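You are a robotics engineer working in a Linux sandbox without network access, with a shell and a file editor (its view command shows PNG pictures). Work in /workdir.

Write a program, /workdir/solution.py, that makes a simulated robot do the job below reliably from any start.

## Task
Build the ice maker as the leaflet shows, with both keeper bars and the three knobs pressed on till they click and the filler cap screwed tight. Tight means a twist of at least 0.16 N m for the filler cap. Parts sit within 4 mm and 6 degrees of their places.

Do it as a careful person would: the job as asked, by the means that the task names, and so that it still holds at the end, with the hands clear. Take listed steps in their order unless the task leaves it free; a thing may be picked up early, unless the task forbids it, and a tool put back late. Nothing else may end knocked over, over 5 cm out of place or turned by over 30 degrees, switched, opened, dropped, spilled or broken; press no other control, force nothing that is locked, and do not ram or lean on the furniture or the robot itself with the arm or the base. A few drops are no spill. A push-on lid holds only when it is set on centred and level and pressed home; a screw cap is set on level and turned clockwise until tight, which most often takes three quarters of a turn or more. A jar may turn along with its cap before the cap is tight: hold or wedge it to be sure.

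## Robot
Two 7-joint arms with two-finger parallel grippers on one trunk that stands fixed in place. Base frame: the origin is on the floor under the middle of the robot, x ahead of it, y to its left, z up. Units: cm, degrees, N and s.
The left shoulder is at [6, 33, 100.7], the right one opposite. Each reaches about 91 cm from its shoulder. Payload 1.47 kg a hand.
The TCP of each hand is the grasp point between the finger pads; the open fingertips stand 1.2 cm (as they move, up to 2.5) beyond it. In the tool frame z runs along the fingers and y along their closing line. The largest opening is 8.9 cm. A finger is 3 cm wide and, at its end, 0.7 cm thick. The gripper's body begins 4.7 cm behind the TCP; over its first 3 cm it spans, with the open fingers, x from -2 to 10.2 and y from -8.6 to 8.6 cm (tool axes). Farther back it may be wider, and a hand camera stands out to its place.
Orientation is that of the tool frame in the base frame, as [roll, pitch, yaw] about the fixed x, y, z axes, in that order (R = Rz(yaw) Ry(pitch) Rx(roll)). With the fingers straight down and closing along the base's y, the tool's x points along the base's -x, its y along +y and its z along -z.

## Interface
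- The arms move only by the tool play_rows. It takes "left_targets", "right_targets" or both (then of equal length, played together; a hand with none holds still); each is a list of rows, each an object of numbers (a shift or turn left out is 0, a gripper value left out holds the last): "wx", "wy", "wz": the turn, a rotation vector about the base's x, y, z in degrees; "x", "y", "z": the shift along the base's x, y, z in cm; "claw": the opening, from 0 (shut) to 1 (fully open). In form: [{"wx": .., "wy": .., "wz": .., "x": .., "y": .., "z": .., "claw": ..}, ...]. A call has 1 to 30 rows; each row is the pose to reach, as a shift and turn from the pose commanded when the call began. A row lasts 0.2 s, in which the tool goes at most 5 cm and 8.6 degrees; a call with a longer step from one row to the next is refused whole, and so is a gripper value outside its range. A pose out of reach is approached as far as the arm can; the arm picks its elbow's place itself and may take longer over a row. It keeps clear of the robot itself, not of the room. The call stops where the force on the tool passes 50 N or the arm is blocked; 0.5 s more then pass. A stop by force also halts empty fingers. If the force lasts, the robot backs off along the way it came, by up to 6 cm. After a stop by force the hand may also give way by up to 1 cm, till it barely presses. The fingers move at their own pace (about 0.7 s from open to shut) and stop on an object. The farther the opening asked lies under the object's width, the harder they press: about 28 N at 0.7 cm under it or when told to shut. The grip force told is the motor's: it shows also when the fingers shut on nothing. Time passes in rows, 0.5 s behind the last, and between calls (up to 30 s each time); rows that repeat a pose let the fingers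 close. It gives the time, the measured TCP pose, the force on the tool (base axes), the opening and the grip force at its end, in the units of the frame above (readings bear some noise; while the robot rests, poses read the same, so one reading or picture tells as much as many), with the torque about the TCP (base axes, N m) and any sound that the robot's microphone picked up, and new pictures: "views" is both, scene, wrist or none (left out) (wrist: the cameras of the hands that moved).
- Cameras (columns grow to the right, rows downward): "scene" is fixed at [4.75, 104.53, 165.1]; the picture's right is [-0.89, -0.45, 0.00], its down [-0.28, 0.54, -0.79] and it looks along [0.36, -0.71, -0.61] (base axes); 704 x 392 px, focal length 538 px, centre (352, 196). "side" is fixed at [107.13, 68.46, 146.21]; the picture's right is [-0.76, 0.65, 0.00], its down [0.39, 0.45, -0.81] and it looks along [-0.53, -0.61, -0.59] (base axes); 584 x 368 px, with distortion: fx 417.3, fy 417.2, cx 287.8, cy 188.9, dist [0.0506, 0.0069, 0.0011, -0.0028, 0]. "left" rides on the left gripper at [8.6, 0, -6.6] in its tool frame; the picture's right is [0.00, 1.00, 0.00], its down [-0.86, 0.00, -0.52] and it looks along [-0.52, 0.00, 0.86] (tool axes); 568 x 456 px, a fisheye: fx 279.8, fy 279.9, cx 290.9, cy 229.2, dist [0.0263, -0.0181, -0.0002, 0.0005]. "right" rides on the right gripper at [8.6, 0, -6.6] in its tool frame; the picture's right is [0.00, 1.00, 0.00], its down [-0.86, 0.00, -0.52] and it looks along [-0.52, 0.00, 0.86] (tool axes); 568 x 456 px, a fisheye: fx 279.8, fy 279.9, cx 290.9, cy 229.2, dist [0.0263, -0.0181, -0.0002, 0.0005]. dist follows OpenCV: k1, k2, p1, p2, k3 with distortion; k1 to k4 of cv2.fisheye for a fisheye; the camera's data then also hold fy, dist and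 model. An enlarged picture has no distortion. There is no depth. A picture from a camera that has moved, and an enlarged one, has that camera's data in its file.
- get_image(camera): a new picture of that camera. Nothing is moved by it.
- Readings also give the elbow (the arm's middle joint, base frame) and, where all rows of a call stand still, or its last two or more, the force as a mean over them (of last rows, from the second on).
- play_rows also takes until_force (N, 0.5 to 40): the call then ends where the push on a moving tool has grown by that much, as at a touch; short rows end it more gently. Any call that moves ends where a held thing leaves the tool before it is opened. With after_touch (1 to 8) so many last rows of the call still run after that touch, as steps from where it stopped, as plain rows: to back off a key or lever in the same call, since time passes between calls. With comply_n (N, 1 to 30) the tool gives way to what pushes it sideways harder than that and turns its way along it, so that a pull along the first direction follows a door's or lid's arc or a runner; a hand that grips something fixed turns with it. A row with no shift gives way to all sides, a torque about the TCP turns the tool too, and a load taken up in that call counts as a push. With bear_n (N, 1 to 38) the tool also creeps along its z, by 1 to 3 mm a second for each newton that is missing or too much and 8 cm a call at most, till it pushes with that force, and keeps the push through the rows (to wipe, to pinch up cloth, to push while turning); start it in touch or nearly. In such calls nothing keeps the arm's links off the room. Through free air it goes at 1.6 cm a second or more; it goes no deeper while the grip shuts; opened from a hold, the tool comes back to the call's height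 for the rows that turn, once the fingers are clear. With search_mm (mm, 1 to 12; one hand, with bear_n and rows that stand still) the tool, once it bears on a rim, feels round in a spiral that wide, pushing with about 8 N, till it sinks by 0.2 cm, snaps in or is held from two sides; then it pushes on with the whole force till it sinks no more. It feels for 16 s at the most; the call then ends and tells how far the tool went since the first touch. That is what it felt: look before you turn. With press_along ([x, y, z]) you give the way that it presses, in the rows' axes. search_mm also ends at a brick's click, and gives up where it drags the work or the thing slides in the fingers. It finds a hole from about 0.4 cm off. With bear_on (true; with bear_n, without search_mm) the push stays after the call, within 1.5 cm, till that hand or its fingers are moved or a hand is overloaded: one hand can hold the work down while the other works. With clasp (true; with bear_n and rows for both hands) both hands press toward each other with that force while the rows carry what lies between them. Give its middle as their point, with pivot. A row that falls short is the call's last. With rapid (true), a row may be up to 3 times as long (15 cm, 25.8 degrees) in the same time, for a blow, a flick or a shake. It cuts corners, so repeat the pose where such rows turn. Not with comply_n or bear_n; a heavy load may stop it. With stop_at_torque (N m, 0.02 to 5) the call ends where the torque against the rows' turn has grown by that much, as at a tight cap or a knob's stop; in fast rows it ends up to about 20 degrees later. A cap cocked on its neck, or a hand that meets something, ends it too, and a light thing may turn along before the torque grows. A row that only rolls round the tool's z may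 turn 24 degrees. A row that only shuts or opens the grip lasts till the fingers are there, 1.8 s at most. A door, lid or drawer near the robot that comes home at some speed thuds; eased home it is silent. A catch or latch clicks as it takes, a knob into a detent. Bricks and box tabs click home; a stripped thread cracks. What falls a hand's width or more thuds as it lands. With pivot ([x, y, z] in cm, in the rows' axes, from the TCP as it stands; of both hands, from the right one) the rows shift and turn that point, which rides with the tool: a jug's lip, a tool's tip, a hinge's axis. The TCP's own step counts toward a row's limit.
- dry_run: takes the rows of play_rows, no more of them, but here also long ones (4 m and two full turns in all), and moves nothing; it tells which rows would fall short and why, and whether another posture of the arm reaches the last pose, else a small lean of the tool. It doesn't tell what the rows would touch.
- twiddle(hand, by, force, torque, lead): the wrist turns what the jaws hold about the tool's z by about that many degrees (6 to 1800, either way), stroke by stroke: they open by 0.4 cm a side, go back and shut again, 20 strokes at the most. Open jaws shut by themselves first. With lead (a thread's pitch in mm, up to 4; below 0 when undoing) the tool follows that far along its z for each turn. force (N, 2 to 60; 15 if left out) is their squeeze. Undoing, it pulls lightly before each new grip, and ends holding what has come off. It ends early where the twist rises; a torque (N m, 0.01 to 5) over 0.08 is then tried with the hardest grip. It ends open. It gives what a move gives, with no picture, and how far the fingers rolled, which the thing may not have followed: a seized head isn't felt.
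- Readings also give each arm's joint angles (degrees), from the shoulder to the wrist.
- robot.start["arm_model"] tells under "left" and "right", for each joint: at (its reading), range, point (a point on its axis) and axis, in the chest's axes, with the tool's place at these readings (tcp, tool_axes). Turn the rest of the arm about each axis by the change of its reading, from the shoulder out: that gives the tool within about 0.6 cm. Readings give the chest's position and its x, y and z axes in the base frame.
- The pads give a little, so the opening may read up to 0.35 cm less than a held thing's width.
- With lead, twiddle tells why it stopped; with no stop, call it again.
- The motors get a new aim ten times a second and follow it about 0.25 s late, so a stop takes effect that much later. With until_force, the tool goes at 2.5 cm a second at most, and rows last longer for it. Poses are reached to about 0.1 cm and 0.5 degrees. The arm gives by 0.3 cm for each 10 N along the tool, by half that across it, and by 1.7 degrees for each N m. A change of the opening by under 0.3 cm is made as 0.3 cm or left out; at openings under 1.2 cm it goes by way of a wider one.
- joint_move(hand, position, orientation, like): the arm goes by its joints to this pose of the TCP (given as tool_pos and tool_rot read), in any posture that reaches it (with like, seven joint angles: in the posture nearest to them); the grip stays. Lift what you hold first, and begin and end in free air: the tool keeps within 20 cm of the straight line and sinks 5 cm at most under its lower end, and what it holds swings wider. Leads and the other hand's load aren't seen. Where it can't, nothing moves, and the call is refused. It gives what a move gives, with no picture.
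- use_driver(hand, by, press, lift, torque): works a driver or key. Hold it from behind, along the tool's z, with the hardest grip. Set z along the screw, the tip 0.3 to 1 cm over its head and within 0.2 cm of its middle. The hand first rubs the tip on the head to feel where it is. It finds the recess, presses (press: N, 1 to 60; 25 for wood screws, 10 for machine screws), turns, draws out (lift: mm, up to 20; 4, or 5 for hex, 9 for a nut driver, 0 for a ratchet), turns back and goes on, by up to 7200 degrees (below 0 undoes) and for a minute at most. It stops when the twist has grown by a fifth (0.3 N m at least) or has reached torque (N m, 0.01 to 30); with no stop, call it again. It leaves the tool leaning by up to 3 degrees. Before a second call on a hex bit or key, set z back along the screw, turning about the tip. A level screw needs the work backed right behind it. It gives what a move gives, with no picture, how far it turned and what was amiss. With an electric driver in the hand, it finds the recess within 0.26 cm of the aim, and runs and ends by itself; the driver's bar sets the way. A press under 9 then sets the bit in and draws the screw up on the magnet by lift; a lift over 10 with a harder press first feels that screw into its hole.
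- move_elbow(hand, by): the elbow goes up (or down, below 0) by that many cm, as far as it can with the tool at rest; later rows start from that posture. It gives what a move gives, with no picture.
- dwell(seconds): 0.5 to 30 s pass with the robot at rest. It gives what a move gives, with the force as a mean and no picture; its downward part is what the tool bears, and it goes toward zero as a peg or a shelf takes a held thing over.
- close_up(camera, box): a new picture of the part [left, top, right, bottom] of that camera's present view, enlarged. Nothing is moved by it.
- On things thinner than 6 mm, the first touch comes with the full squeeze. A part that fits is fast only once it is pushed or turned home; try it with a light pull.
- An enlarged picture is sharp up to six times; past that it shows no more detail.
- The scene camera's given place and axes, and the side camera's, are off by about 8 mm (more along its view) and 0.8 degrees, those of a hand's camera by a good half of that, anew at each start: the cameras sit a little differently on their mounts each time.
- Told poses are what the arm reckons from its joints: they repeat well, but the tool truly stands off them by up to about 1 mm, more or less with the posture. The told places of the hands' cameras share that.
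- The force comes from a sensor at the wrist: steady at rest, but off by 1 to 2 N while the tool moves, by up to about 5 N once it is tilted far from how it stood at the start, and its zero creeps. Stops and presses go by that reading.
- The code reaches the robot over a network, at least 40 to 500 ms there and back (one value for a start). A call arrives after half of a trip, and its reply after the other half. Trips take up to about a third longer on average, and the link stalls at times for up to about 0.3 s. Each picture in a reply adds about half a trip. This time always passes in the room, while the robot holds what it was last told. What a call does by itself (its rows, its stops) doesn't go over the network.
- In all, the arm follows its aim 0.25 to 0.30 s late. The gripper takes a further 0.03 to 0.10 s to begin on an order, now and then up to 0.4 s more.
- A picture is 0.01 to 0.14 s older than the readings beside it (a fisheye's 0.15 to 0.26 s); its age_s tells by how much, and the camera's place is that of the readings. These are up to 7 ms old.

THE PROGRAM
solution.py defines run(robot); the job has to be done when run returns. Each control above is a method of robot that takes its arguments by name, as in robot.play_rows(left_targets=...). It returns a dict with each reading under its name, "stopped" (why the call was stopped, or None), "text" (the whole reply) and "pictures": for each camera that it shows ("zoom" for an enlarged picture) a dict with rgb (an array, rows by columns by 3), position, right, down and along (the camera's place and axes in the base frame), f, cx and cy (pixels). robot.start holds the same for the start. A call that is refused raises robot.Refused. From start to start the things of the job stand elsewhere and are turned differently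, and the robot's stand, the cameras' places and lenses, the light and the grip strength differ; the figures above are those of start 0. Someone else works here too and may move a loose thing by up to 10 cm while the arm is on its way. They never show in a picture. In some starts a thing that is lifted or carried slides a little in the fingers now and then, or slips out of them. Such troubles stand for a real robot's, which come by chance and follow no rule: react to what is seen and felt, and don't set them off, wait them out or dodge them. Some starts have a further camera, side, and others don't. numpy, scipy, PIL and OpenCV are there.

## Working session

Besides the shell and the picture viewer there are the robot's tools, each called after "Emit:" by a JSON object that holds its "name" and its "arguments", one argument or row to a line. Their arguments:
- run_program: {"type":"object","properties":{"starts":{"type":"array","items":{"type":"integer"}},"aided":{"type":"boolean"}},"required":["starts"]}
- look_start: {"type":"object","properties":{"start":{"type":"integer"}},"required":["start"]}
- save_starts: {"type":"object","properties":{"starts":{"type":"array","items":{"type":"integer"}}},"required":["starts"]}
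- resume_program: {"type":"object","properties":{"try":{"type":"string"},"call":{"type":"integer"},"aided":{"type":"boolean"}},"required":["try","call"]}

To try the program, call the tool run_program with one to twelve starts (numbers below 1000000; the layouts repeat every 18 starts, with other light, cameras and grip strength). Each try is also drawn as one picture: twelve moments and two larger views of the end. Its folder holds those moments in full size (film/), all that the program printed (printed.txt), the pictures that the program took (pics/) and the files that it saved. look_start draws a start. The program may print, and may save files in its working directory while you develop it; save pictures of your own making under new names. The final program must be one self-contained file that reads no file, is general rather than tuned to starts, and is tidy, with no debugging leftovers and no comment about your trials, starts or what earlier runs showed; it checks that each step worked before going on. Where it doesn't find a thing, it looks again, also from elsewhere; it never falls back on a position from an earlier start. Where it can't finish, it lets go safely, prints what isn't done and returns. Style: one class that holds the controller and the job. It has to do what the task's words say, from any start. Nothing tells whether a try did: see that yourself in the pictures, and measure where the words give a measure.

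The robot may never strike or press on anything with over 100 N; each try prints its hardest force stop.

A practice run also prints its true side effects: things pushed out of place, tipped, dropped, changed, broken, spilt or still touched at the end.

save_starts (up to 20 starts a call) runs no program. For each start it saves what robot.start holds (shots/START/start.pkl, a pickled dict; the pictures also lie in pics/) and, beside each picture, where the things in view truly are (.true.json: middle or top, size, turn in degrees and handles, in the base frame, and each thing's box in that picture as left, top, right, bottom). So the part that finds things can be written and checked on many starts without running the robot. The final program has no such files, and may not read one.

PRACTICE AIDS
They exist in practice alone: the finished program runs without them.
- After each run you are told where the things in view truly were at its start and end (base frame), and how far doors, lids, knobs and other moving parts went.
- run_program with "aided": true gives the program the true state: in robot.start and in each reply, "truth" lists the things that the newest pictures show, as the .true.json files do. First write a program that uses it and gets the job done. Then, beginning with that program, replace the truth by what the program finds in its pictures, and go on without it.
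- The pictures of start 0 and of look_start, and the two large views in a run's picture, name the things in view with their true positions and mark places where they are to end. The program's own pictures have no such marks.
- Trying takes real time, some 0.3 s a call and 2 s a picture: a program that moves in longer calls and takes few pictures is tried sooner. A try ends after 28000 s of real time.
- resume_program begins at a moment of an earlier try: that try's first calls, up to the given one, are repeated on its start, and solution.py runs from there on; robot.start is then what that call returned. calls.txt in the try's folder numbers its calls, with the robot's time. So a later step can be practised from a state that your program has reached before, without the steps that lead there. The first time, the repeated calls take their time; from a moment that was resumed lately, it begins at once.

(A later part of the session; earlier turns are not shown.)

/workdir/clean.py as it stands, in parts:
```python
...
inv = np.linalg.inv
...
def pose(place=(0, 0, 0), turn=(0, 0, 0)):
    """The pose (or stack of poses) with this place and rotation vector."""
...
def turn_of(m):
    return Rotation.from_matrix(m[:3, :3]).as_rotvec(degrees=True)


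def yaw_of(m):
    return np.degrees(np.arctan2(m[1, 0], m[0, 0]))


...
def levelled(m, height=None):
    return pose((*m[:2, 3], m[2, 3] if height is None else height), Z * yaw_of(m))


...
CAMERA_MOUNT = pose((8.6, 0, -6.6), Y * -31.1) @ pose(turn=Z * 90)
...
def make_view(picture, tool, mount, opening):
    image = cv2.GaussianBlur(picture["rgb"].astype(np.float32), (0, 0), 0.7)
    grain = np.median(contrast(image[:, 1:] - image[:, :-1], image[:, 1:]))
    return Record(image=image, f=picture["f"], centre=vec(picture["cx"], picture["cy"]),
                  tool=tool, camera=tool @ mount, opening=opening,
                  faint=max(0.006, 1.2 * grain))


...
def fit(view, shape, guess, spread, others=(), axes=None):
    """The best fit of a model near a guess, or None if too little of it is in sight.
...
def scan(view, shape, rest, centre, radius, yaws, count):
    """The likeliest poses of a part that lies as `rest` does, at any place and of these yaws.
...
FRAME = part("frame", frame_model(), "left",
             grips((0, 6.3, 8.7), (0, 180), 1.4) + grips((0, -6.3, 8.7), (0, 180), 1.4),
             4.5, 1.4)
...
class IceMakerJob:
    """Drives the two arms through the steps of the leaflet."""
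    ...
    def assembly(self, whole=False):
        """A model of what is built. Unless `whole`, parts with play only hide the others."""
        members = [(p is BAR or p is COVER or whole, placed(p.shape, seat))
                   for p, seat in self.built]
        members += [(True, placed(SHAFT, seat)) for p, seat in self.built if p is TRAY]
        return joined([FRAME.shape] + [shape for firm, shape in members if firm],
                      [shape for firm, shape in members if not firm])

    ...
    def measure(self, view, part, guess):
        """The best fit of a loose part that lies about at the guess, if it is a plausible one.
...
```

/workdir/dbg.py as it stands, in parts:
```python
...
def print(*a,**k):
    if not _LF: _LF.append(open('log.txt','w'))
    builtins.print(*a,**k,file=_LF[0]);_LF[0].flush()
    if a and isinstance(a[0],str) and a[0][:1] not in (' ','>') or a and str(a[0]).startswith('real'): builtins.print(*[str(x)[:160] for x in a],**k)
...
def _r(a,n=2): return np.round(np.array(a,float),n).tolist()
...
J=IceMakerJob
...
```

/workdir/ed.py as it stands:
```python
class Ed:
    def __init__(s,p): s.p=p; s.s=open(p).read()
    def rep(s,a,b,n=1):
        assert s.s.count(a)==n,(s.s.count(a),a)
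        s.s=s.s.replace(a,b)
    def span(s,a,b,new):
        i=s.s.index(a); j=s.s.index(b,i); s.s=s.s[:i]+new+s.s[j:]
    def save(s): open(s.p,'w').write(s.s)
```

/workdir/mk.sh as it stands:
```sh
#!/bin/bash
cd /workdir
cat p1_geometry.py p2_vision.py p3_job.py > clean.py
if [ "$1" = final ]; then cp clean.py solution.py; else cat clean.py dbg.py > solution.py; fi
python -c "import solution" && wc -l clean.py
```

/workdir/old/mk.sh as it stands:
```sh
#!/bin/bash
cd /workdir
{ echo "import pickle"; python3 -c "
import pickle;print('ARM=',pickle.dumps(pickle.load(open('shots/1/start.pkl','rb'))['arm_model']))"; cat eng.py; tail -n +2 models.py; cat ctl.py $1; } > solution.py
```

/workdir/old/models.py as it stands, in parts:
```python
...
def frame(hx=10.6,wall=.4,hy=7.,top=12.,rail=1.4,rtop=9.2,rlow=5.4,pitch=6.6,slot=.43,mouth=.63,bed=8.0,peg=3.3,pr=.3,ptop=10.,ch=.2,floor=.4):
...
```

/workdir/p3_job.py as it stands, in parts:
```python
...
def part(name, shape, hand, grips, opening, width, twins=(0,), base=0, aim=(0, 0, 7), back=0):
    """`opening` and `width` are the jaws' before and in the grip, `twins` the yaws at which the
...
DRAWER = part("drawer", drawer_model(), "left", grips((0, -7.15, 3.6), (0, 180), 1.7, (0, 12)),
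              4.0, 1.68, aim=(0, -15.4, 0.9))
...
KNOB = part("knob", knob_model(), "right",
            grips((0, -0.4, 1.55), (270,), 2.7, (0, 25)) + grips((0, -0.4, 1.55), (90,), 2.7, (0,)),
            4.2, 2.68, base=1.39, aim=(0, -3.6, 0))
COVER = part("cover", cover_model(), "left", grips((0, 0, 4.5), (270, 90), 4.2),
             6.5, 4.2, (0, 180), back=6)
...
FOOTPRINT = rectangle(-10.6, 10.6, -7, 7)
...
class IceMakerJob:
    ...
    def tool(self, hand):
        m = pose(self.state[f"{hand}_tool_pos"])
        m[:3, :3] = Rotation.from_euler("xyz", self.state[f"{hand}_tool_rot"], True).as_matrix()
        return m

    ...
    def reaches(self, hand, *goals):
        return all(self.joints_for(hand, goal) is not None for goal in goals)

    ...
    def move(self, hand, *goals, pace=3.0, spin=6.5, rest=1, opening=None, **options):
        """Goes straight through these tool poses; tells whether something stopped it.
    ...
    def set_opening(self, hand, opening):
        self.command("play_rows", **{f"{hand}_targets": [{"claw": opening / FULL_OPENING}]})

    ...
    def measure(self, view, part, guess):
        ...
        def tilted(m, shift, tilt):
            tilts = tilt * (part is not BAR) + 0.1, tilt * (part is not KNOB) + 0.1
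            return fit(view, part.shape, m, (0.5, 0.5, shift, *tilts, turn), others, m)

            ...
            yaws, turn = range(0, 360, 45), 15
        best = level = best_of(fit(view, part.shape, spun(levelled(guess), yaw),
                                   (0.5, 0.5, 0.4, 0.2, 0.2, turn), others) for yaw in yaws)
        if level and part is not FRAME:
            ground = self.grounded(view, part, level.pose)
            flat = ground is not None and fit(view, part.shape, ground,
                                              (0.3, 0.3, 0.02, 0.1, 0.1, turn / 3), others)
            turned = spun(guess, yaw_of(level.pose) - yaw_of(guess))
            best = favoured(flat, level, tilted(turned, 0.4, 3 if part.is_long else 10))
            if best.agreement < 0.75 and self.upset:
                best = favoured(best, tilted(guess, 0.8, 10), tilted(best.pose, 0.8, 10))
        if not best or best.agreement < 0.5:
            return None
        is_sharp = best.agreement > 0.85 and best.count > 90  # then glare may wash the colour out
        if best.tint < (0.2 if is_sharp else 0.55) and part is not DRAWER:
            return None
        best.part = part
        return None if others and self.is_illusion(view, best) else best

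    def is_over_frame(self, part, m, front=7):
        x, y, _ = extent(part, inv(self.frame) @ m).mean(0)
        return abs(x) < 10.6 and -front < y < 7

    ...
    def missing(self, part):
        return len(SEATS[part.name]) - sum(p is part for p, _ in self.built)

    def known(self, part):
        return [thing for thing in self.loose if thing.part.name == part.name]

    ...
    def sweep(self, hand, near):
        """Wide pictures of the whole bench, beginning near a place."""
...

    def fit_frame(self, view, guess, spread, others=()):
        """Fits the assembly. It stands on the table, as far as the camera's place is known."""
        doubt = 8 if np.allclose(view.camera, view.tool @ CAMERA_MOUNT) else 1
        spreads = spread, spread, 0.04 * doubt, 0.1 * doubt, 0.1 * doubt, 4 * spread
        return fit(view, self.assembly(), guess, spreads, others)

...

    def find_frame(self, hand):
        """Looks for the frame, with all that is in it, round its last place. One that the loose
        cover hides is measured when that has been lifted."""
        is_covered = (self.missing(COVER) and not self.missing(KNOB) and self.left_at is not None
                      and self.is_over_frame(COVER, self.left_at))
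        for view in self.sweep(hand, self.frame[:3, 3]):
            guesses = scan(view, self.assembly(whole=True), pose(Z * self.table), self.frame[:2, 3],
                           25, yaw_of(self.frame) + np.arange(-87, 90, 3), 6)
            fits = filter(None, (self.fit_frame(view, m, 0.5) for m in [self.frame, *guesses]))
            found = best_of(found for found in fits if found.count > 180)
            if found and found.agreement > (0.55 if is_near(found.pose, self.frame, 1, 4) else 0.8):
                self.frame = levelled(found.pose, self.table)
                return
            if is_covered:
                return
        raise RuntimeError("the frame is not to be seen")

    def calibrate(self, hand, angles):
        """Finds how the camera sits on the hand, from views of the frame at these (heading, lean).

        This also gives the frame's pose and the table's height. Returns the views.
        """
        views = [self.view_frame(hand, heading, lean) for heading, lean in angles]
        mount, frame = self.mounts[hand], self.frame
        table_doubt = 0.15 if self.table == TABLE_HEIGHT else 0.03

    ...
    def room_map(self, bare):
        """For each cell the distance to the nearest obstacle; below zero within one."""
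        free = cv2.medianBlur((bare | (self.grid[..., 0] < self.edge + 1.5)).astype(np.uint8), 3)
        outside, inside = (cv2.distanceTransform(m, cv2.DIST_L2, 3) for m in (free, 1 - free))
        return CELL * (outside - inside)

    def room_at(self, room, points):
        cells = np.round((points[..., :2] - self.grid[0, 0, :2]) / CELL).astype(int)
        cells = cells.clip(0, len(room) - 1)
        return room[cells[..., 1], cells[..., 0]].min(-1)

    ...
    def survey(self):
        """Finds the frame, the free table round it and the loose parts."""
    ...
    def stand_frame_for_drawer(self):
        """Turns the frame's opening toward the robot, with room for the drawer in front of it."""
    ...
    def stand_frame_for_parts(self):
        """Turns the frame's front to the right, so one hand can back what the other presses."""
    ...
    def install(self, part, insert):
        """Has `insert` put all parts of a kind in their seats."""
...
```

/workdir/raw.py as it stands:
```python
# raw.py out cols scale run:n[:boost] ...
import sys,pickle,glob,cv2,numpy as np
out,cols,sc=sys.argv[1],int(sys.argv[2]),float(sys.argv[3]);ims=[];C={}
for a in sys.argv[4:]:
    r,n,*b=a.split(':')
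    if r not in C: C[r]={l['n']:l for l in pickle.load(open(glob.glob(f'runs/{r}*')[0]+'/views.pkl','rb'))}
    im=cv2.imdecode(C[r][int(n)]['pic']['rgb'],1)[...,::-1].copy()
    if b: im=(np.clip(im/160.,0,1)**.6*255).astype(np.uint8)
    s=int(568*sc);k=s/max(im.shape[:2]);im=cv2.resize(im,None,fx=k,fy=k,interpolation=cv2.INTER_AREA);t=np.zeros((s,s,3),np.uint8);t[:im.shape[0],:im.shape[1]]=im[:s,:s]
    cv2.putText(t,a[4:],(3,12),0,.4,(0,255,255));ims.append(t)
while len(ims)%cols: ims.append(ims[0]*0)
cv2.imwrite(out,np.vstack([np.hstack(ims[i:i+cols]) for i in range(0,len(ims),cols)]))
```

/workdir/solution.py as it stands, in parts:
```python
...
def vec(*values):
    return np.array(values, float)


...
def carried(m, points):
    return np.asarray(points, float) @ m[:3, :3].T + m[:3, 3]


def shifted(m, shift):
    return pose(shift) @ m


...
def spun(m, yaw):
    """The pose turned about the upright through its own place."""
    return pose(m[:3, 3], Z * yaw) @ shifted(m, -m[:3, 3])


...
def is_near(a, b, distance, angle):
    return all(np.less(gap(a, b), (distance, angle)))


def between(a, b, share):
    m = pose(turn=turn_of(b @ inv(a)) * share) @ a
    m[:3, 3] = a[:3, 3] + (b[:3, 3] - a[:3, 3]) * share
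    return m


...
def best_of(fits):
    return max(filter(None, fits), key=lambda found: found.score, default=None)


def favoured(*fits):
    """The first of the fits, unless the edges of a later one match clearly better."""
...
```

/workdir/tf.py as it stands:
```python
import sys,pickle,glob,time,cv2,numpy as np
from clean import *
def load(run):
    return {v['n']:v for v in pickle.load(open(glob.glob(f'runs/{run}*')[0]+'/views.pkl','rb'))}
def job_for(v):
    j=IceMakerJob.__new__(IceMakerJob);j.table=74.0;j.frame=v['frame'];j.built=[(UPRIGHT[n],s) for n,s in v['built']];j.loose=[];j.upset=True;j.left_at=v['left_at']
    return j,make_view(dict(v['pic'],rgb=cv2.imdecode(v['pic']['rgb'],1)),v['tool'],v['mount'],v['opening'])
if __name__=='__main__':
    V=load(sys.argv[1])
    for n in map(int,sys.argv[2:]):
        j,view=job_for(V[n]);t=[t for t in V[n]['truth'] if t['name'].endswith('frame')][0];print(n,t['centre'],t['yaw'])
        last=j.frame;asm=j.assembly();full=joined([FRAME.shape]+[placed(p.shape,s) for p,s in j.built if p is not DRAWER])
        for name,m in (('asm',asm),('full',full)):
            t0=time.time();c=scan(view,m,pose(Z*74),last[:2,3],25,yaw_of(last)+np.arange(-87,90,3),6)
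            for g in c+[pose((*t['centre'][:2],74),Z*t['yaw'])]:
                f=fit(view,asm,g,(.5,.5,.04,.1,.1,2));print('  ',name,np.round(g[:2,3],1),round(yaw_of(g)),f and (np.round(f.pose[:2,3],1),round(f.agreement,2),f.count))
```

View /tmp/a.png

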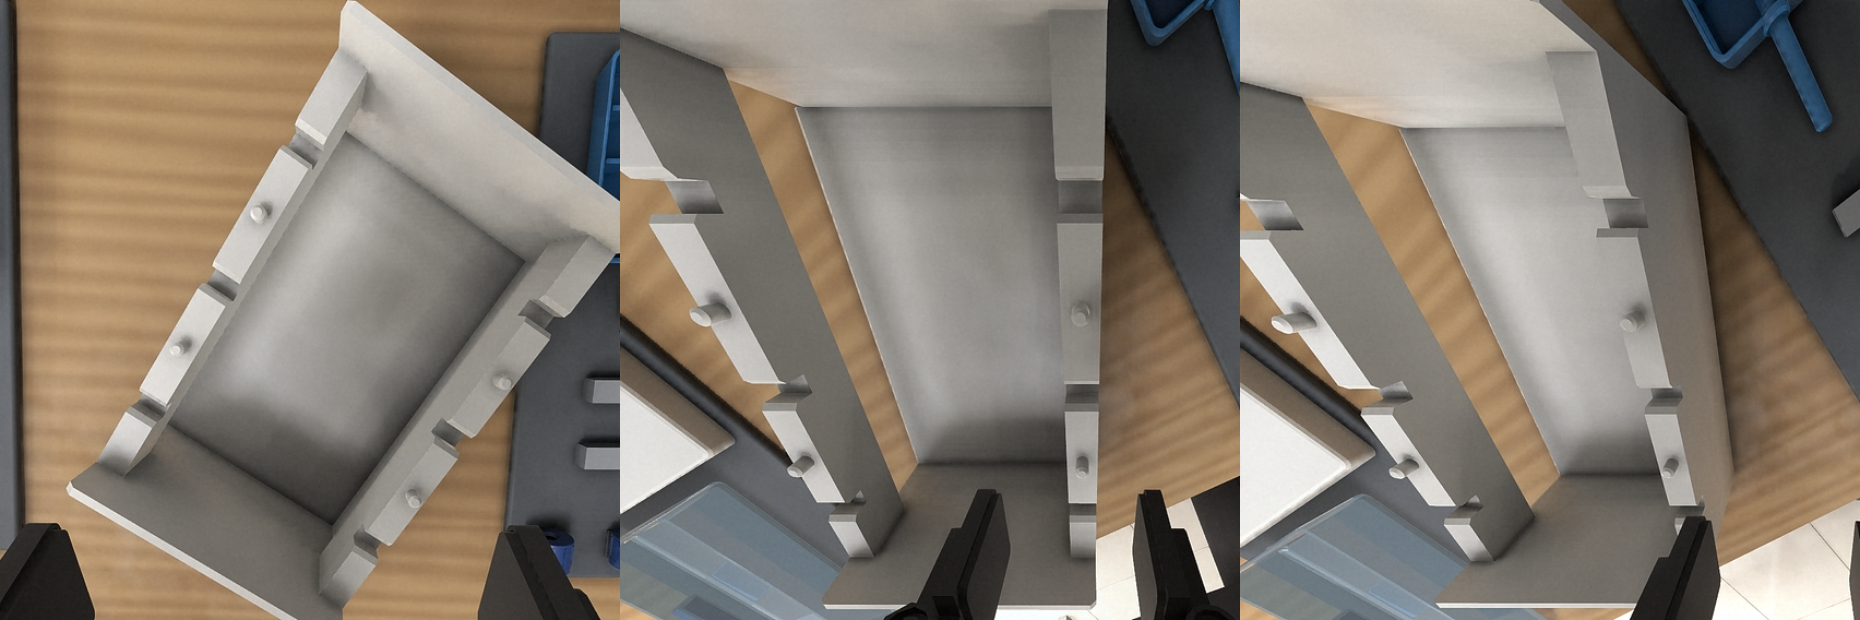

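```bash
cd /workdir && cat > t170.py <<'E'
import json,time,cv2,numpy as np,importlib,sys
from clean import *
def view_of(n,opening):
    p=json.load(open(f'runs/033_start170/pics/{n:03d}_zoom.json'));p['rgb']=cv2.imread(f'runs/033_start170/pics/{n:03d}_zoom.png')[...,::-1]
    c=pose(p['position']);c[:3,:3]=Rotation.from_matrix(np.transpose([p['right'],p['down'],p['along']])).as_matrix()
    return make_view(p,c@inv(CAMERA_MOUNT),CAMERA_MOUNT,opening)
def show(n,f): print(n,f and (np.round(f.pose[:3,3],2),np.round(turn_of(pose(turn=Z*-yaw_of(f.pose))@f.pose),1),round(yaw_of(f.pose),1),'a%.2f n%d t%.2f s%.2f'%(f.agreement,f.count,f.tint,f.score)))
j=IceMakerJob.__new__(IceMakerJob);j.table=74.0;j.built=[];j.loose=[];j.upset=True;j.left_at=None;j.frame=pose((60.6,9.5,74),Z*94)
if __name__=='__main__':
    v=view_of(28,8.9)
    G=scan(v,j.assembly(whole=True),pose(Z*74),j.frame[:2,3],25,94+np.arange(-87,90,3),6)
    for g in G[:2]:
        print('guess',np.round(g[:3,3],1),yaw_of(g))
        for d in (1,8,30,60): t=time.time();show(d,fit(v,j.assembly(),g,(.5,.5,.04*d,.1*d,.1*d,2)));print('  %.1fs'%(time.time()-t))
    g=levelled(fit(v,j.assembly(),G[0],(.5,.5,.32,.8,.8,2)).pose,74)
    for n in (33,35):
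        v=view_of(n,4.5);show('measure',j.measure(v,FRAME,g))
        for s,t in ((.4,3),(.8,3),(.8,10)): show((s,t),fit(v,FRAME.shape,g,(.5,.5,s,t,t,3),[],g))
E
python t170.py
```

```text
guess [59.4  8.  74. ] 148.0
1 (array([59.28,  8.2 , 74.23]), array([ 0.1, -0. ,  0. ]), np.float64(147.2), 'a0.56 n723 t1.00 s0.69')
  0.3s
8 (array([59.32,  8.09, 74.71]), array([ 0.1,  2.5, -0. ]), np.float64(146.8), 'a0.97 n710 t1.00 s1.18')
  0.1s
30 (array([59.33,  8.08, 74.71]), array([ 0.1,  2.6, -0. ]), np.float64(146.8), 'a0.97 n711 t1.00 s1.25')
  0.2s
60 (array([59.33,  8.08, 74.71]), array([ 0.1,  2.6, -0. ]), np.float64(146.8), 'a0.97 n711 t1.00 s1.25')
  0.2s
guess [56.4 10.  74. ] 148.0
1 (array([56.41, 10.09, 74.03]), array([ 0., -0.,  0.]), np.float64(147.2), 'a0.52 n618 t1.00 s0.81')
  0.2s
8 (array([56.67,  9.81, 74.54]), array([ 0.1,  2.3, -0. ]), np.float64(146.8), 'a0.70 n637 t1.00 s0.93')
  0.3s
30 (array([56.57,  9.9 , 74.55]), array([ 0.1,  2.6, -0. ]), np.float64(146.8), 'a0.70 n632 t1.00 s0.98')
  0.3s
60 (array([56.76,  9.78, 74.58]), array([-0. ,  2.3,  0. ]), np.float64(146.7), 'a0.73 n638 t1.00 s1.01')
  0.3s
measure (array([59.61,  8.31, 74.58]), array([-0.3,  1.3,  0. ]), np.float64(147.0), 'a0.75 n603 t1.00 s0.82')
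(0.4, 3) (array([59.77,  8.24, 74.6 ]), array([-0.6,  2.5,  0. ]), np.float64(146.8), 'a0.91 n600 t1.00 s1.17')
(0.8, 3) (array([59.77,  8.24, 74.6 ]), array([-0.6,  2.5,  0. ]), np.float64(146.8), 'a0.91 n600 t1.00 s1.18')
(0.8, 10) (array([59.77,  8.24, 74.6 ]), array([-0.6,  2.5,  0. ]), np.float64(146.8), 'a0.90 n600 t1.00 s1.18')
measure (array([59.64,  8.17, 74.5 ]), array([-0.1,  1.1,  0. ]), np.float64(147.9), 'a0.69 n714 t1.00 s0.82')
(0.4, 3) (array([59.64,  8.03, 74.61]), array([ 0.3,  2.4, -0. ]), np.float64(146.8), 'a0.90 n713 t1.00 s1.17')
(0.8, 3) (array([59.64,  8.03, 74.62]), array([ 0.3,  2.4, -0. ]), np.float64(146.8), 'a0.90 n713 t1.00 s1.18')
(0.8, 10) (array([59.64,  8.03, 74.62]), array([ 0.3,  2.4, -0. ]), np.float64(146.8), 'a0.90 n713 t1.00 s1.18')
```

```bash
cd /workdir && cp p3_job.py old/p3_job_033.py && python - <<'E'
from ed import Ed
e=Ed('p3_job.py')
e.rep('''            best = favoured(flat, level, tilted(turned, 0.4, 3 if part.is_long else 10))
            if best.agreement < 0.75 and self.upset:
                best = favoured(best, tilted(guess, 0.8, 10), tilted(best.pose, 0.8, 10))
''','''            best = favoured(flat, level, tilted(turned, 0.4, 3 if part.is_long else 10))
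        if best and self.upset and (best.agreement < 0.75 or part is FRAME):
            best = favoured(best, tilted(guess, 0.8, 10), tilted(best.pose, 0.8, 10))
''')
e.rep('''    def fit_frame(self, view, guess, spread, others=()):
        """Fits the assembly. It stands on the table, as far as the camera's place is known."""
        doubt = 8 if np.allclose(view.camera, view.tool @ CAMERA_MOUNT) else 1
''','''    def fit_frame(self, view, guess, spread, others=(), may_lean=False):
        """Fits the assembly. It stands on the table, as far as the camera's place is known."""
        doubt = 50 if may_lean else 8 if np.allclose(view.camera, view.tool @ CAMERA_MOUNT) else 1
''')
e.span('''    def find_frame(self, hand):''','''    def calibrate(self''','''    def find_frame(self, hand):
        """Looks for the frame, with all that is in it, round its last place. One that has slipped
        may lean on something; one that the loose cover hides is measured when that is lifted."""
        is_covered = (self.missing(COVER) and not self.missing(KNOB) and self.left_at is not None
                      and self.is_over_frame(COVER, self.left_at))
        for view in self.sweep(hand, self.frame[:3, 3]):
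            guesses = scan(view, self.assembly(whole=True), pose(Z * self.table), self.frame[:2, 3],
                           25, yaw_of(self.frame) + np.arange(-87, 90, 3), 6)
            for may_lean in (False, True) if len(self.built) <= 1 else (False,):
                fits = (self.fit_frame(view, m, 0.5, (), may_lean) for m in [self.frame, *guesses])
                found = best_of(found for found in fits if found and found.count > 180)
                has_stayed = found and not may_lean and is_near(found.pose, self.frame, 1, 4)
                if found and found.agreement > (0.55 if has_stayed else 0.8):
                    self.frame = levelled(found.pose, self.table)
                    return
            if is_covered:
                return
        raise RuntimeError("the frame is not to be seen")

''')
e.save()
E
grep -n -A22 "def find_frame" p3_job.py | tail -8; ./mk.sh && cat > hook_frame.py <<'E'

import zlib
_carry2=J.carry;DONE=set()
def carry2(self,goal,*a):
    k=len(self.built)
    if self.held.part is FRAME and k not in DONE:
        DONE.add(k);rng=np.random.default_rng(zlib.crc32(self.robot.start['pictures']['scene']['rgb'].tobytes())+k);room=self.room_map(self.bare)
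        deep=rng.uniform(1,6)
        for _ in range(3000):
            g=shifted(spun(between(self.frame,goal,rng.random()),rng.uniform(-25,25)),vec(rng.uniform(-5,5),rng.uniform(-12,12),0));g=levelled(g,self.table)
            r=self.room_at(room,carried(g,FOOTPRINT))
            if -deep-1<r<-deep+.5 and g[0,3]>self.edge+13 and self.reaches('left',shifted(g,6*Z)@inv(self.held.pose)): break
        else: print('no drop place');return _carry2(self,goal,*a)
        _carry2(self,g,6);print('DROP frame at',_r(g[:3,3],1),round(yaw_of(g)),'overlap %.1f'%r)
        self.set_opening('left',4);self.move('left',shifted(self.tool('left'),1*Z));self.set_opening('left',0)
        raise RuntimeError('it slipped out (emulated)')
    return _carry2(self,goal,*a)
J.carry=carry2
J.run=lambda self: [self.survey(),self.stand_frame_for_drawer(),self.install(DRAWER,self.insert_drawer),self.stand_frame_for_parts(),print('Staged')]
E
cat hook_frame.py >> solution.py && python -c "import solution" && python t170.py | grep measure
```

```text
582-            if is_covered:
583-                return
584-        raise RuntimeError("the frame is not to be seen")
585-
586-    def calibrate(self, hand, angles):
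587-        """Finds how the camera sits on the hand, from views of the frame at these (heading, lean).
588-
589-        This also gives the frame's pose and the table's height. Returns the views.
1964 clean.py
measure (array([59.7 ,  8.13, 74.69]), array([ 0.2,  2.4, -0. ]), np.float64(146.9), 'a0.98 n599 t1.00 s1.25')
measure (array([59.64,  8.03, 74.62]), array([ 0.3,  2.4, -0. ]), np.float64(146.8), 'a0.90 n713 t1.00 s1.19')
```

Emit:
{"name": "run_program", "arguments": {
  "starts": [170,160,163,166,167,169],
  "aided": true
}}

```text
start 170: the program ran to its end; ended at 298 s after 170 calls; force stops 0; side effects: none; picture: runs/034_start170/film.png
truly, at the start (base frame, cm): ice maker frame middle [60.6, 9.5, 80.0], turned 94.0 degrees; ice drawer middle [52.9, 41.1, 77.0], turned 175.0 degrees; ice tray middle [68.1, -9.2, 76.5], turned -90.0 degrees; ice tray middle [68.1, -18.0, 76.5], turned -90.0 degrees; ice tray middle [68.1, -26.8, 76.5], turned -90.0 degrees; ice maker cover middle [71.6, 38.4, 76.8], turned -95.0 degrees; water strainer middle [46.5, -23.0, 76.3], turned -90.0 degrees; keeper bar middle [56.6, -18.0, 75.4], turned -90.0 degrees; keeper bar middle [52.4, -18.0, 75.4], turned -90.0 degrees; twist knob middle [46.2, -6.2, 76.2], turned -90.0 degrees; twist knob middle [46.2, -11.8, 76.2], turned -90.0 degrees; twist knob middle [46.2, -17.4, 76.2], turned -90.0 degrees; filler cap middle [46.5, -29.4, 76.3], turned -90.0 degrees; ice maker parts board middle [60.0, -18.0, 74.5], turned -90.0 degrees
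truly, at the end (base frame, cm): ice maker frame middle [52.2, 11.0, 80.0], turned -180.0 degrees; ice drawer middle [52.3, 11.8, 76.7], turned 180.0 degrees; ice tray middle [68.1, -9.2, 76.5], turned -90.0 degrees; ice tray middle [68.1, -18.0, 76.5], turned -90.0 degrees; ice tray middle [68.1, -26.8, 76.5], turned -90.0 degrees; ice maker cover middle [71.6, 38.4, 76.8], turned -95.0 degrees; water strainer middle [46.5, -23.0, 76.3], turned -90.0 degrees; keeper bar middle [56.6, -18.0, 75.4], turned -90.0 degrees; keeper bar middle [52.4, -18.0, 75.4], turned -90.0 degrees; twist knob middle [46.2, -6.2, 76.2], turned -90.0 degrees; twist knob middle [46.2, -11.8, 76.2], turned -90.0 degrees; twist knob middle [46.2, -17.4, 76.2], turned -90.0 degrees; filler cap middle [46.5, -29.4, 76.3], turned -90.0 degrees; ice maker parts board middle [60.0, -18.0, 74.5], turned -90.0 degrees; ice maker top board middle [62.7, 39.2, 74.4], turned -95.0 degrees; pepper relish jar middle [54.7, 78.5, 76.1], turned -99.0 degrees
DROP frame at [60.1, 4.3, 74.0] -168 overlap -1.0
moving the frame: it slipped out (emulated)
DROP frame at [55.9, 4.2, 73.9] 14 overlap -1.4
moving the frame: it slipped out (emulated)
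The drawer is not seen to be home.
Staged
real 578 s, cpu 41 s, pictures 28, calls 170, 226 MB

start 160: the program ran to its end; ended at 377 s after 178 calls; force stops 0; side effects: none; picture: runs/034_start160/film.png
truly, at the start (base frame, cm): ice maker frame middle [54.2, 5.6, 80.0], turned -130.0 degrees; ice drawer middle [42.2, 33.0, 77.0], turned -89.0 degrees; ice tray middle [58.1, -14.2, 76.5], turned -90.0 degrees; ice tray middle [58.1, -23.0, 76.5], turned -90.0 degrees; ice tray middle [58.1, -31.8, 76.5], turned -90.0 degrees; ice maker cover middle [60.1, 33.3, 76.8], turned -89.0 degrees; water strainer middle [36.5, -28.0, 76.3], turned -90.0 degrees; keeper bar middle [46.6, -23.0, 75.4], turned -90.0 degrees; keeper bar middle [42.4, -23.0, 75.4], turned -90.0 degrees; twist knob middle [36.2, -11.2, 76.2], turned -90.0 degrees; twist knob middle [36.2, -16.8, 76.2], turned -90.0 degrees; twist knob middle [36.2, -22.4, 76.2], turned -90.0 degrees; filler cap middle [36.5, -34.4, 76.3], turned -90.0 degrees; ice maker parts board middle [50.0, -23.0, 74.5], turned -90.0 degrees
truly, at the end (base frame, cm): ice maker frame middle [43.0, 6.0, 80.0], turned 0.0 degrees; ice drawer middle [42.8, 5.1, 76.7], turned 0.0 degrees; ice tray middle [60.4, -16.8, 77.5], turned -97.0 degrees; ice tray middle [58.1, -23.0, 76.5], turned -90.0 degrees; ice tray middle [58.1, -31.8, 76.5], turned -90.0 degrees; ice maker cover middle [60.1, 33.3, 76.8], turned -89.0 degrees; water strainer middle [36.5, -28.0, 76.3], turned -90.0 degrees; keeper bar middle [46.5, -23.1, 75.4], turned -89.0 degrees; keeper bar middle [42.4, -23.0, 75.4], turned -90.0 degrees; twist knob middle [36.2, -11.2, 76.2], turned -90.0 degrees; twist knob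 middle [36.2, -16.8, 76.2], turned -90.0 degrees; twist knob middle [36.2, -22.4, 76.2], turned -90.0 degrees; filler cap middle [36.5, -34.4, 76.3], turned -90.0 degrees; ice maker top board middle [51.2, 33.2, 74.4], turned -89.0 degrees; ice maker parts board middle [50.0, -23.0, 74.5], turned -90.0 degrees; pepper relish jar middle [44.7, 73.5, 76.1], turned -99.0 degrees
DROP frame at [52.1, -1.8, 74.0] 49 overlap -6.2
moving the frame: it slipped out (emulated)
DROP frame at [52.9, 0.8, 74.0] -97 overlap -2.4
moving the frame: it slipped out (emulated)
Staged
real 730 s, cpu 44 s, pictures 29, calls 178, 229 MB

start 163: the program ran to its end; ended at 299 s after 155 calls; force stops 0; side effects: none; picture: runs/034_start163/film.png
truly, at the start (base frame, cm): ice maker frame middle [51.2, 10.7, 80.0], turned -25.0 degrees; ice drawer middle [41.3, 43.6, 77.0], turned 98.0 degrees; ice tray middle [58.1, -9.2, 76.5], turned -90.0 degrees; ice tray middle [58.1, -18.0, 76.5], turned -90.0 degrees; ice tray middle [58.2, -26.8, 76.5], turned -90.0 degrees; ice maker cover middle [59.6, 35.6, 76.8], turned -95.0 degrees; water strainer middle [36.5, -23.0, 76.3], turned -90.0 degrees; keeper bar middle [46.6, -18.0, 75.4], turned -90.0 degrees; keeper bar middle [42.4, -18.0, 75.4], turned -90.0 degrees; twist knob middle [36.2, -6.2, 76.2], turned -90.0 degrees; twist knob middle [36.2, -11.8, 76.2], turned -90.0 degrees; twist knob middle [36.2, -17.4, 76.2], turned -90.0 degrees; filler cap middle [35.0, -29.8, 76.3], turned -170.0 degrees; ice maker parts board middle [50.0, -18.0, 74.5], turned -90.0 degrees; ice maker top board middle [50.7, 36.4, 74.4], turned -95.0 degrees; ice maker leaflet middle [83.5, 14.9, 87.3], turned -95.0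 degrees
truly, at the end (base frame, cm): ice maker frame middle [42.1, 10.5, 80.0], turned 0.0 degrees; ice drawer middle [42.2, 9.8, 76.7], turned 0.0 degrees; ice tray middle [58.1, -9.2, 76.5], turned -90.0 degrees; ice tray middle [58.1, -18.0, 76.5], turned -90.0 degrees; ice tray middle [58.2, -26.8, 76.5], turned -90.0 degrees; ice maker cover middle [59.6, 35.6, 76.8], turned -95.0 degrees; water strainer middle [36.5, -23.0, 76.3], turned -90.0 degrees; keeper bar middle [46.6, -18.0, 75.4], turned -90.0 degrees; keeper bar middle [42.4, -18.0, 75.4], turned -90.0 degrees; twist knob middle [36.2, -6.2, 76.2], turned -90.0 degrees; twist knob middle [36.2, -11.8, 76.2], turned -90.0 degrees; twist knob middle [36.2, -17.4, 76.2], turned -90.0 degrees; filler cap middle [35.0, -29.8, 76.3], turned -170.0 degrees; ice maker top board middle [50.7, 36.4, 74.4], turned -95.0 degrees; ice maker parts board middle [50.0, -18.0, 74.5], turned -90.0 degrees; pepper relish jar middle [44.7, 78.5, 76.1], turned -99.0 degrees
DROP frame at [55.2, 14.1, 74.0] -50 overlap -3.1
moving the frame: it slipped out (emulated)
DROP frame at [55.6, 15.9, 74.0] -88 overlap -3.3
moving the frame: it slipped out (emulated)
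Staged
real 595 s, cpu 42 s, pictures 24, calls 155, 227 MB

start 166: the program ran to its end; ended at 263 s after 149 calls; force stops 0; side effects: none; picture: runs/034_start166/film.png
truly, at the start (base frame, cm): ice maker frame middle [64.6, 16.3, 80.0], turned -4.0 degrees; ice drawer middle [51.4, 43.9, 77.0], turned -100.0 degrees; ice tray middle [68.1, -9.2, 76.5], turned -90.0 degrees; ice tray middle [68.1, -18.0, 76.5], turned -90.0 degrees; ice tray middle [68.2, -26.8, 76.5], turned -90.0 degrees; ice maker cover middle [69.1, 40.8, 76.8], turned -100.0 degrees; water strainer middle [46.5, -23.0, 76.3], turned -90.0 degrees; keeper bar middle [56.6, -18.0, 75.4], turned -90.0 degrees; keeper bar middle [52.8, -8.6, 75.4], turned -94.0 degrees; twist knob middle [46.2, -6.2, 76.2], turned -90.0 degrees; twist knob middle [46.2, -11.8, 76.2], turned -90.0 degrees; twist knob middle [46.2, -17.4, 76.2], turned -90.0 degrees; filler cap middle [46.5, -29.4, 76.3], turned -90.0 degrees; ice maker parts board middle [60.0, -18.0, 74.5], turned -90.0 degrees
truly, at the end (base frame, cm): ice maker frame middle [51.6, 14.9, 80.0], turned 0.0 degrees; ice drawer middle [51.4, 14.2, 76.7], turned 0.0 degrees; ice tray middle [68.1, -9.2, 76.5], turned -90.0 degrees; ice tray middle [68.1, -18.0, 76.5], turned -90.0 degrees; ice tray middle [68.2, -26.8, 76.5], turned -90.0 degrees; ice maker cover middle [69.1, 40.8, 76.8], turned -100.0 degrees; water strainer middle [46.5, -23.0, 76.3], turned -90.0 degrees; keeper bar middle [56.6, -18.0, 75.4], turned -90.0 degrees; keeper bar middle [52.6, -8.5, 75.4], turned -95.0 degrees; twist knob middle [46.2, -6.2, 76.2], turned -90.0 degrees; twist knob middle [46.2, -11.8, 76.2], turned -90.0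 degrees; twist knob middle [46.2, -17.4, 76.2], turned -90.0 degrees; filler cap middle [46.5, -29.4, 76.3], turned -90.0 degrees; ice maker parts board middle [60.0, -18.0, 74.5], turned -90.0 degrees; ice maker top board middle [60.3, 42.3, 74.4], turned -100.0 degrees; lemon curd jar middle [46.5, 78.5, 76.1], turned -90.0 degrees
DROP frame at [65.7, 24.7, 74.0] -30 overlap -5.5
moving the frame: it slipped out (emulated)
DROP frame at [58.1, 3.7, 74.0] -89 overlap -3.5
moving the frame: it slipped out (emulated)
Staged
real 510 s, cpu 41 s, pictures 25, calls 149, 223 MB

start 167: the program ran to its end; ended at 293 s after 144 calls; force stops 0; side effects: none; picture: runs/034_start167/film.png
truly, at the start (base frame, cm): ice maker frame middle [58.6, 8.7, 80.0], turned 85.0 degrees; ice drawer middle [46.5, 35.7, 77.0], turned -90.0 degrees; ice tray middle [63.1, -9.2, 76.5], turned -90.0 degrees; ice tray middle [63.1, -18.0, 76.5], turned -90.0 degrees; ice tray middle [63.2, -26.8, 76.5], turned -90.0 degrees; ice maker cover middle [67.5, 33.7, 76.8], turned -90.0 degrees; water strainer middle [41.5, -23.0, 76.3], turned -90.0 degrees; keeper bar middle [51.6, -18.0, 75.4], turned -90.0 degrees; keeper bar middle [48.1, -25.5, 75.4], turned -85.0 degrees; twist knob middle [41.2, -6.2, 76.2], turned -90.0 degrees; twist knob middle [41.2, -11.8, 76.2], turned -90.0 degrees; twist knob middle [41.2, -17.4, 76.2], turned -90.0 degrees; filler cap middle [41.5, -29.4, 76.3], turned -90.0 degrees; ice maker parts board middle [55.0, -18.0, 74.5], turned -90.0 degrees
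truly, at the end (base frame, cm): ice maker frame middle [46.5, 11.0, 80.0], turned 0.0 degrees; ice drawer middle [46.4, 10.3, 76.7], turned 0.0 degrees; ice tray middle [63.1, -9.2, 76.5], turned -90.0 degrees; ice tray middle [63.1, -18.0, 76.5], turned -90.0 degrees; ice tray middle [63.2, -26.8, 76.5], turned -90.0 degrees; ice maker cover middle [67.5, 33.7, 76.8], turned -90.0 degrees; water strainer middle [41.5, -23.0, 76.3], turned -90.0 degrees; keeper bar middle [51.6, -18.0, 75.4], turned -90.0 degrees; keeper bar middle [48.1, -25.5, 75.4], turned -85.0 degrees; twist knob middle [41.2, -6.2, 76.2], turned -90.0 degrees; twist knob middle [41.2, -11.8, 76.2], turned -90.0 degrees; twist knob middle [41.2, -17.4, 76.2], turned -90.0 degrees; filler cap middle [41.5, -29.4, 76.3], turned -90.0 degrees; ice maker parts board middle [55.0, -18.0, 74.5], turned -90.0 degrees; ice maker top board middle [58.6, 33.7, 74.4], turned -90.0 degrees; lemon curd jar middle [41.5, 78.5, 76.1], turned -90.0 degrees
DROP frame at [55.9, 3.1, 74.0] 6 overlap -1.4
moving the frame: it slipped out (emulated)
DROP frame at [54.5, 14.7, 74.1] -47 overlap -5.3
moving the frame: it slipped out (emulated)
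Staged
real 588 s, cpu 39 s, pictures 23, calls 144, 224 MB

start 169: the program crashed; ended at 254 s after 131 calls; force stops 0; side effects: none; picture: runs/034_start169/film.png
truly, at the start (base frame, cm): ice maker frame middle [71.9, 2.6, 80.0], turned -37.0 degrees; ice drawer middle [55.1, 29.8, 77.0], turned -87.0 degrees; ice tray middle [71.8, -18.9, 76.5], turned -86.0 degrees; ice tray middle [72.4, -27.7, 76.5], turned -86.0 degrees; ice tray middle [72.9, -36.5, 76.5], turned -86.0 degrees; ice maker cover middle [73.0, 30.7, 76.8], turned -87.0 degrees; water strainer middle [51.1, -34.0, 76.3], turned -86.0 degrees; keeper bar middle [60.9, -28.4, 75.4], turned -86.0 degrees; keeper bar middle [56.7, -28.7, 75.4], turned -86.0 degrees; twist knob middle [49.7, -17.3, 76.2], turned -86.0 degrees; twist knob middle [50.1, -22.9, 76.2], turned -86.0 degrees; twist knob middle [50.4, -28.5, 76.2], turned -86.0 degrees; filler cap middle [47.4, -40.4, 76.1], turned 14.0 degrees; ice maker parts board middle [64.3, -28.2, 74.5], turned -86.0 degrees; ice maker top board middle [64.1, 30.2, 74.4], turned -87.0 degrees
truly, at the end (base frame, cm): ice maker frame middle [63.7, 9.1, 82.5], turned -79.0 degrees; ice drawer middle [55.1, 29.8, 77.0], turned -87.0 degrees; ice tray middle [71.8, -18.9, 76.5], turned -86.0 degrees; ice tray middle [72.4, -27.7, 76.5], turned -86.0 degrees; ice tray middle [72.9, -36.5, 76.5], turned -86.0 degrees; ice maker cover middle [73.0, 30.7, 76.8], turned -87.0 degrees; water strainer middle [51.1, -34.0, 76.3], turned -86.0 degrees; keeper bar middle [60.9, -28.4, 75.4], turned -86.0 degrees; keeper bar middle [56.7, -28.7, 75.4], turned -86.0 degrees; twist knob middle [49.7, -17.3, 76.2], turned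 -86.0 degrees; twist knob middle [50.1, -22.9, 76.2], turned -86.0 degrees; twist knob middle [50.4, -28.5, 76.2], turned -86.0 degrees; filler cap middle [47.4, -40.4, 76.1], turned 14.0 degrees; ice maker top board middle [64.1, 30.2, 74.4], turned -87.0 degrees; lemon curd jar middle [51.5, 68.5, 76.1], turned -90.0 degrees; ice maker parts board middle [64.3, -28.2, 74.5], turned -86.0 degrees
DROP frame at [62.9, 10.9, 74.0] -75 overlap -4.5
moving the frame: it slipped out (emulated)
moving the frame: the frame is not to be seen
moving the frame: the frame is not to be seen
moving the frame: the frame is not to be seen
moving the frame: the frame is not to be seen
moving the frame: the frame is not to be seen
real 527 s, cpu 74 s, pictures 40, calls 131, 215 MB
Traceback (most recent call last):
  File "solution.py", line 2114, in run
    try: job.run()
         ~~~~~~~^^
  File "solution.py", line 2137, in <lambda>
    J.run=lambda self: [self.survey(),self.stand_frame_for_drawer(),self.install(DRAWER,self.insert_drawer),self.stand_frame_for_parts(),print('Staged')]
                                      ~~~~~~~~~~~~~~~~~~~~~~~~~~~^^
  File "solution.py", line 1767, in stand_frame_for_drawer
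    self.move_frame(-90, (max(55, self.edge + 20), 8), 14, "left")
    ~~~~~~~~~~~~~~~^^^^^^^^^^^^^^^^^^^^^^^^^^^^^^^^^^^^^^^^^^^^^^^
  File "solution.py", line 1761, in move_frame
    self.attempts("left", "moving the frame", step)
    ~~~~~~~~~~~~~^^^^^^^^^^^^^^^^^^^^^^^^^^^^^^^^^^
  File "solution.py", line 1693, in attempts
    raise RuntimeError(f"{what} has failed too often")
RuntimeError: moving the frame has failed too often
```

```bash
cd /workdir && cat > t169.py <<'E'
from tf import *
V=load('034_start169');ns=sorted(V)
print(ns[:12]);
def show(n,f): print(n,f and (np.round(f.pose[:3,3],2).tolist(),np.round(turn_of(pose(turn=Z*-yaw_of(f.pose))@f.pose),1).tolist(),round(float(yaw_of(f.pose)),1),'a%.2f n%d t%.2f s%.2f'%(f.agreement,f.count,f.tint,f.score)))
first=[n for n in ns if V[n]['left_at'] is not None][:4]
for n in first:
    j,v=job_for(V[n]);L=levelled(V[n]['left_at'],74);t=[t for t in V[n]['truth'] if t['name'].endswith('frame')]
    print(n,'left',np.round(L[:3,3],1),round(yaw_of(L)),t and (t[0]['centre'],t[0]['yaw'],t[0]['tilt']))
    G=scan(v,j.assembly(whole=True),pose(Z*74),L[:2,3],25,yaw_of(L)+np.arange(-87,90,3),6)
    for g in [L]+G[:3]:
        print(' guess',np.round(g[:3,3],1),round(yaw_of(g)))
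        show('   d50',fit(v,j.assembly(),g,(.5,.5,2,5,5,2)))
        g2=shifted(g,1.5*Z);show('   top',fit(v,j.assembly(),g2,(1.2,1.2,1,9,9,3),axes=g2@pose(8*Z)))
E
python t169.py; python raw.py /tmp/a.png 2 1.1 034_start169:6 034_start169:7
```

```text
[1, 2, 3, 4, 5, 6, 7, 8, 9, 10, 11, 12]
6 left [63.  10.9 74. ] -75 ([63.7, 9.1, 82.5], -79.0, 15)
 guess [63.  10.9 74. ] -75
   d50 ([63.13, 10.66, 76.97], [-0.5, 14.9, 0.1], -78.9, 'a0.98 n453 t1.00 s1.18')
   top ([63.13, 10.67, 76.97], [-0.5, 14.9, 0.1], -78.9, 'a0.97 n453 t1.00 s1.20')
 guess [63.5  7.6 74. ] -78
   d50 ([63.78, 8.25, 76.56], [0.6, -1.6, 0.0], -79.0, 'a0.58 n523 t1.00 s0.84')
   top ([63.13, 10.67, 76.97], [-0.4, 14.9, 0.1], -78.9, 'a0.98 n453 t1.00 s1.23')
 guess [64.   5.6 74. ] -78
   d50 ([64.21, 6.15, 75.63], [0.7, 2.4, -0.0], -79.0, 'a0.48 n631 t1.00 s0.76')
   top ([63.72, 7.49, 76.04], [-0.6, 14.4, 0.1], -78.7, 'a0.59 n521 t1.00 s0.86')
 guess [64.5  3.4 74. ] -78
   d50 ([64.57, 4.28, 75.4], [0.7, 13.9, -0.1], -78.8, 'a0.66 n732 t0.88 s0.86')
   top ([64.18, 6.27, 75.9], [0.7, 14.9, -0.1], -78.8, 'a0.63 n667 t1.00 s0.90')
7 left [63.  10.9 74. ] -75 ([63.7, 9.1, 82.5], -79.0, 15)
 guess [63.  10.9 74. ] -75
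   d50 ([63.09, 10.63, 76.96], [-0.4, 14.5, 0.1], -78.7, 'a0.97 n744 t1.00 s1.18')
   top ([63.09, 10.64, 76.96], [-0.4, 14.5, 0.1], -78.8, 'a0.98 n744 t1.00 s1.22')
 guess [63.7  7.9 74. ] -78
   d50 ([63.37, 8.81, 75.33], [-0.8, 2.9, 0.0], -78.7, 'a0.53 n780 t1.00 s0.80')
   top ([63.09, 10.64, 76.96], [-0.4, 14.5, 0.1], -78.8, 'a0.98 n744 t1.00 s1.24')
 guess [62.5 12.4 74. ] -78
   d50 ([62.24, 12.9, 74.73], [-4.1, 4.4, 0.2], -78.9, 'a0.50 n634 t1.00 s0.77')
   top ([61.67, 14.23, 74.96], [-6.7, 12.8, 0.8], -79.4, 'a0.50 n584 t1.00 s0.78')
 guess [64.5  2.6 74. ] -81
   d50 ([64.37, 3.24, 74.55], [-1.9, 7.0, 0.1], -79.3, 'a0.38 n855 t0.89 s0.62')
   top ([64.31, 4.41, 75.25], [-0.6, 14.8, 0.1], -78.8, 'a0.62 n881 t0.89 s0.87')
8 left [63.  10.9 74. ] -75 ([63.7, 9.1, 82.5], -79.0, 15)
 guess [63.  10.9 74. ] -75
   d50 ([63.48, 10.47, 73.76], [1.6, 6.5, -0.1], -79.5, 'a0.59 n578 t1.00 s0.83')
   top ([63.6, 8.74, 75.61], [0.2, 1.1, -0.0], -79.7, 'a0.53 n533 t1.00 s0.79')
 guess [51.   2.6 74. ] -87
   d50 ([51.04, 2.2, 74.97], [-5.2, -3.9, -0.2], -86.4, 'a0.37 n730 t0.89 s0.62')
   top ([51.35, 1.14, 75.59], [-5.9, -11.2, -0.6], -83.6, 'a0.44 n678 t0.94 s0.70')
 guess [51.5  6.4 74. ] -90
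   d50 ([51.44, 6.23, 73.51], [-2.5, -3.3, -0.1], -89.3, 'a0.35 n727 t0.97 s0.64')
   top ([51.04, 5.11, 75.08], [-8.4, -7.7, -0.6], -88.0, 'a0.34 n745 t1.00 s0.62')
 guess [51.   8.6 74. ] -90
   d50 ([50.6, 8.42, 75.94], [-10.3, -1.8, -0.2], -89.8, 'a0.32 n752 t1.00 s0.59')
   top ([50.43, 7.36, 75.45], [-10.7, -6.6, -0.6], -88.4, 'a0.33 n751 t1.00 s0.61')
9 left [63.  10.9 74. ] -75 ([63.7, 9.1, 82.5], -79.0, 15)
 guess [63.  10.9 74. ] -75
   d50 ([63.0, 10.27, 70.32], [-5.2, -1.8, -0.1], -76.7, 'a0.44 n598 t1.00 s0.70')
   top ([63.37, 10.12, 76.15], [-4.3, -3.9, -0.1], -76.4, 'a0.37 n448 t1.00 s0.65')
 guess [57.5 24.6 74. ] -87
   d50 ([57.47, 24.71, 71.44], [2.8, -4.7, 0.1], -85.6, 'a0.32 n733 t1.00 s0.60')
   top ([54.74, 25.8, 75.43], [-18.9, -0.7, -0.1], -83.8, 'a0.45 n411 t1.00 s0.71')
 guess [57.5 26.4 74. ] -87
   d50 ([57.96, 26.35, 75.34], [-6.7, -2.5, -0.1], -87.9, 'a0.38 n637 t0.94 s0.63')
   top ([55.95, 23.74, 76.7], [-14.2, -14.4, -1.8], -80.8, 'a0.35 n469 t1.00 s0.60')
 guess [60.5 24.4 74. ] -84
   d50 ([60.41, 25.32, 73.15], [-0.3, -6.4, -0.0], -81.6, 'a0.22 n837 t1.00 s0.49')
   top ([57.9, 24.72, 76.18], [-11.7, -4.3, -0.4], -86.0, 'a0.35 n573 t0.94 s0.61')
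```

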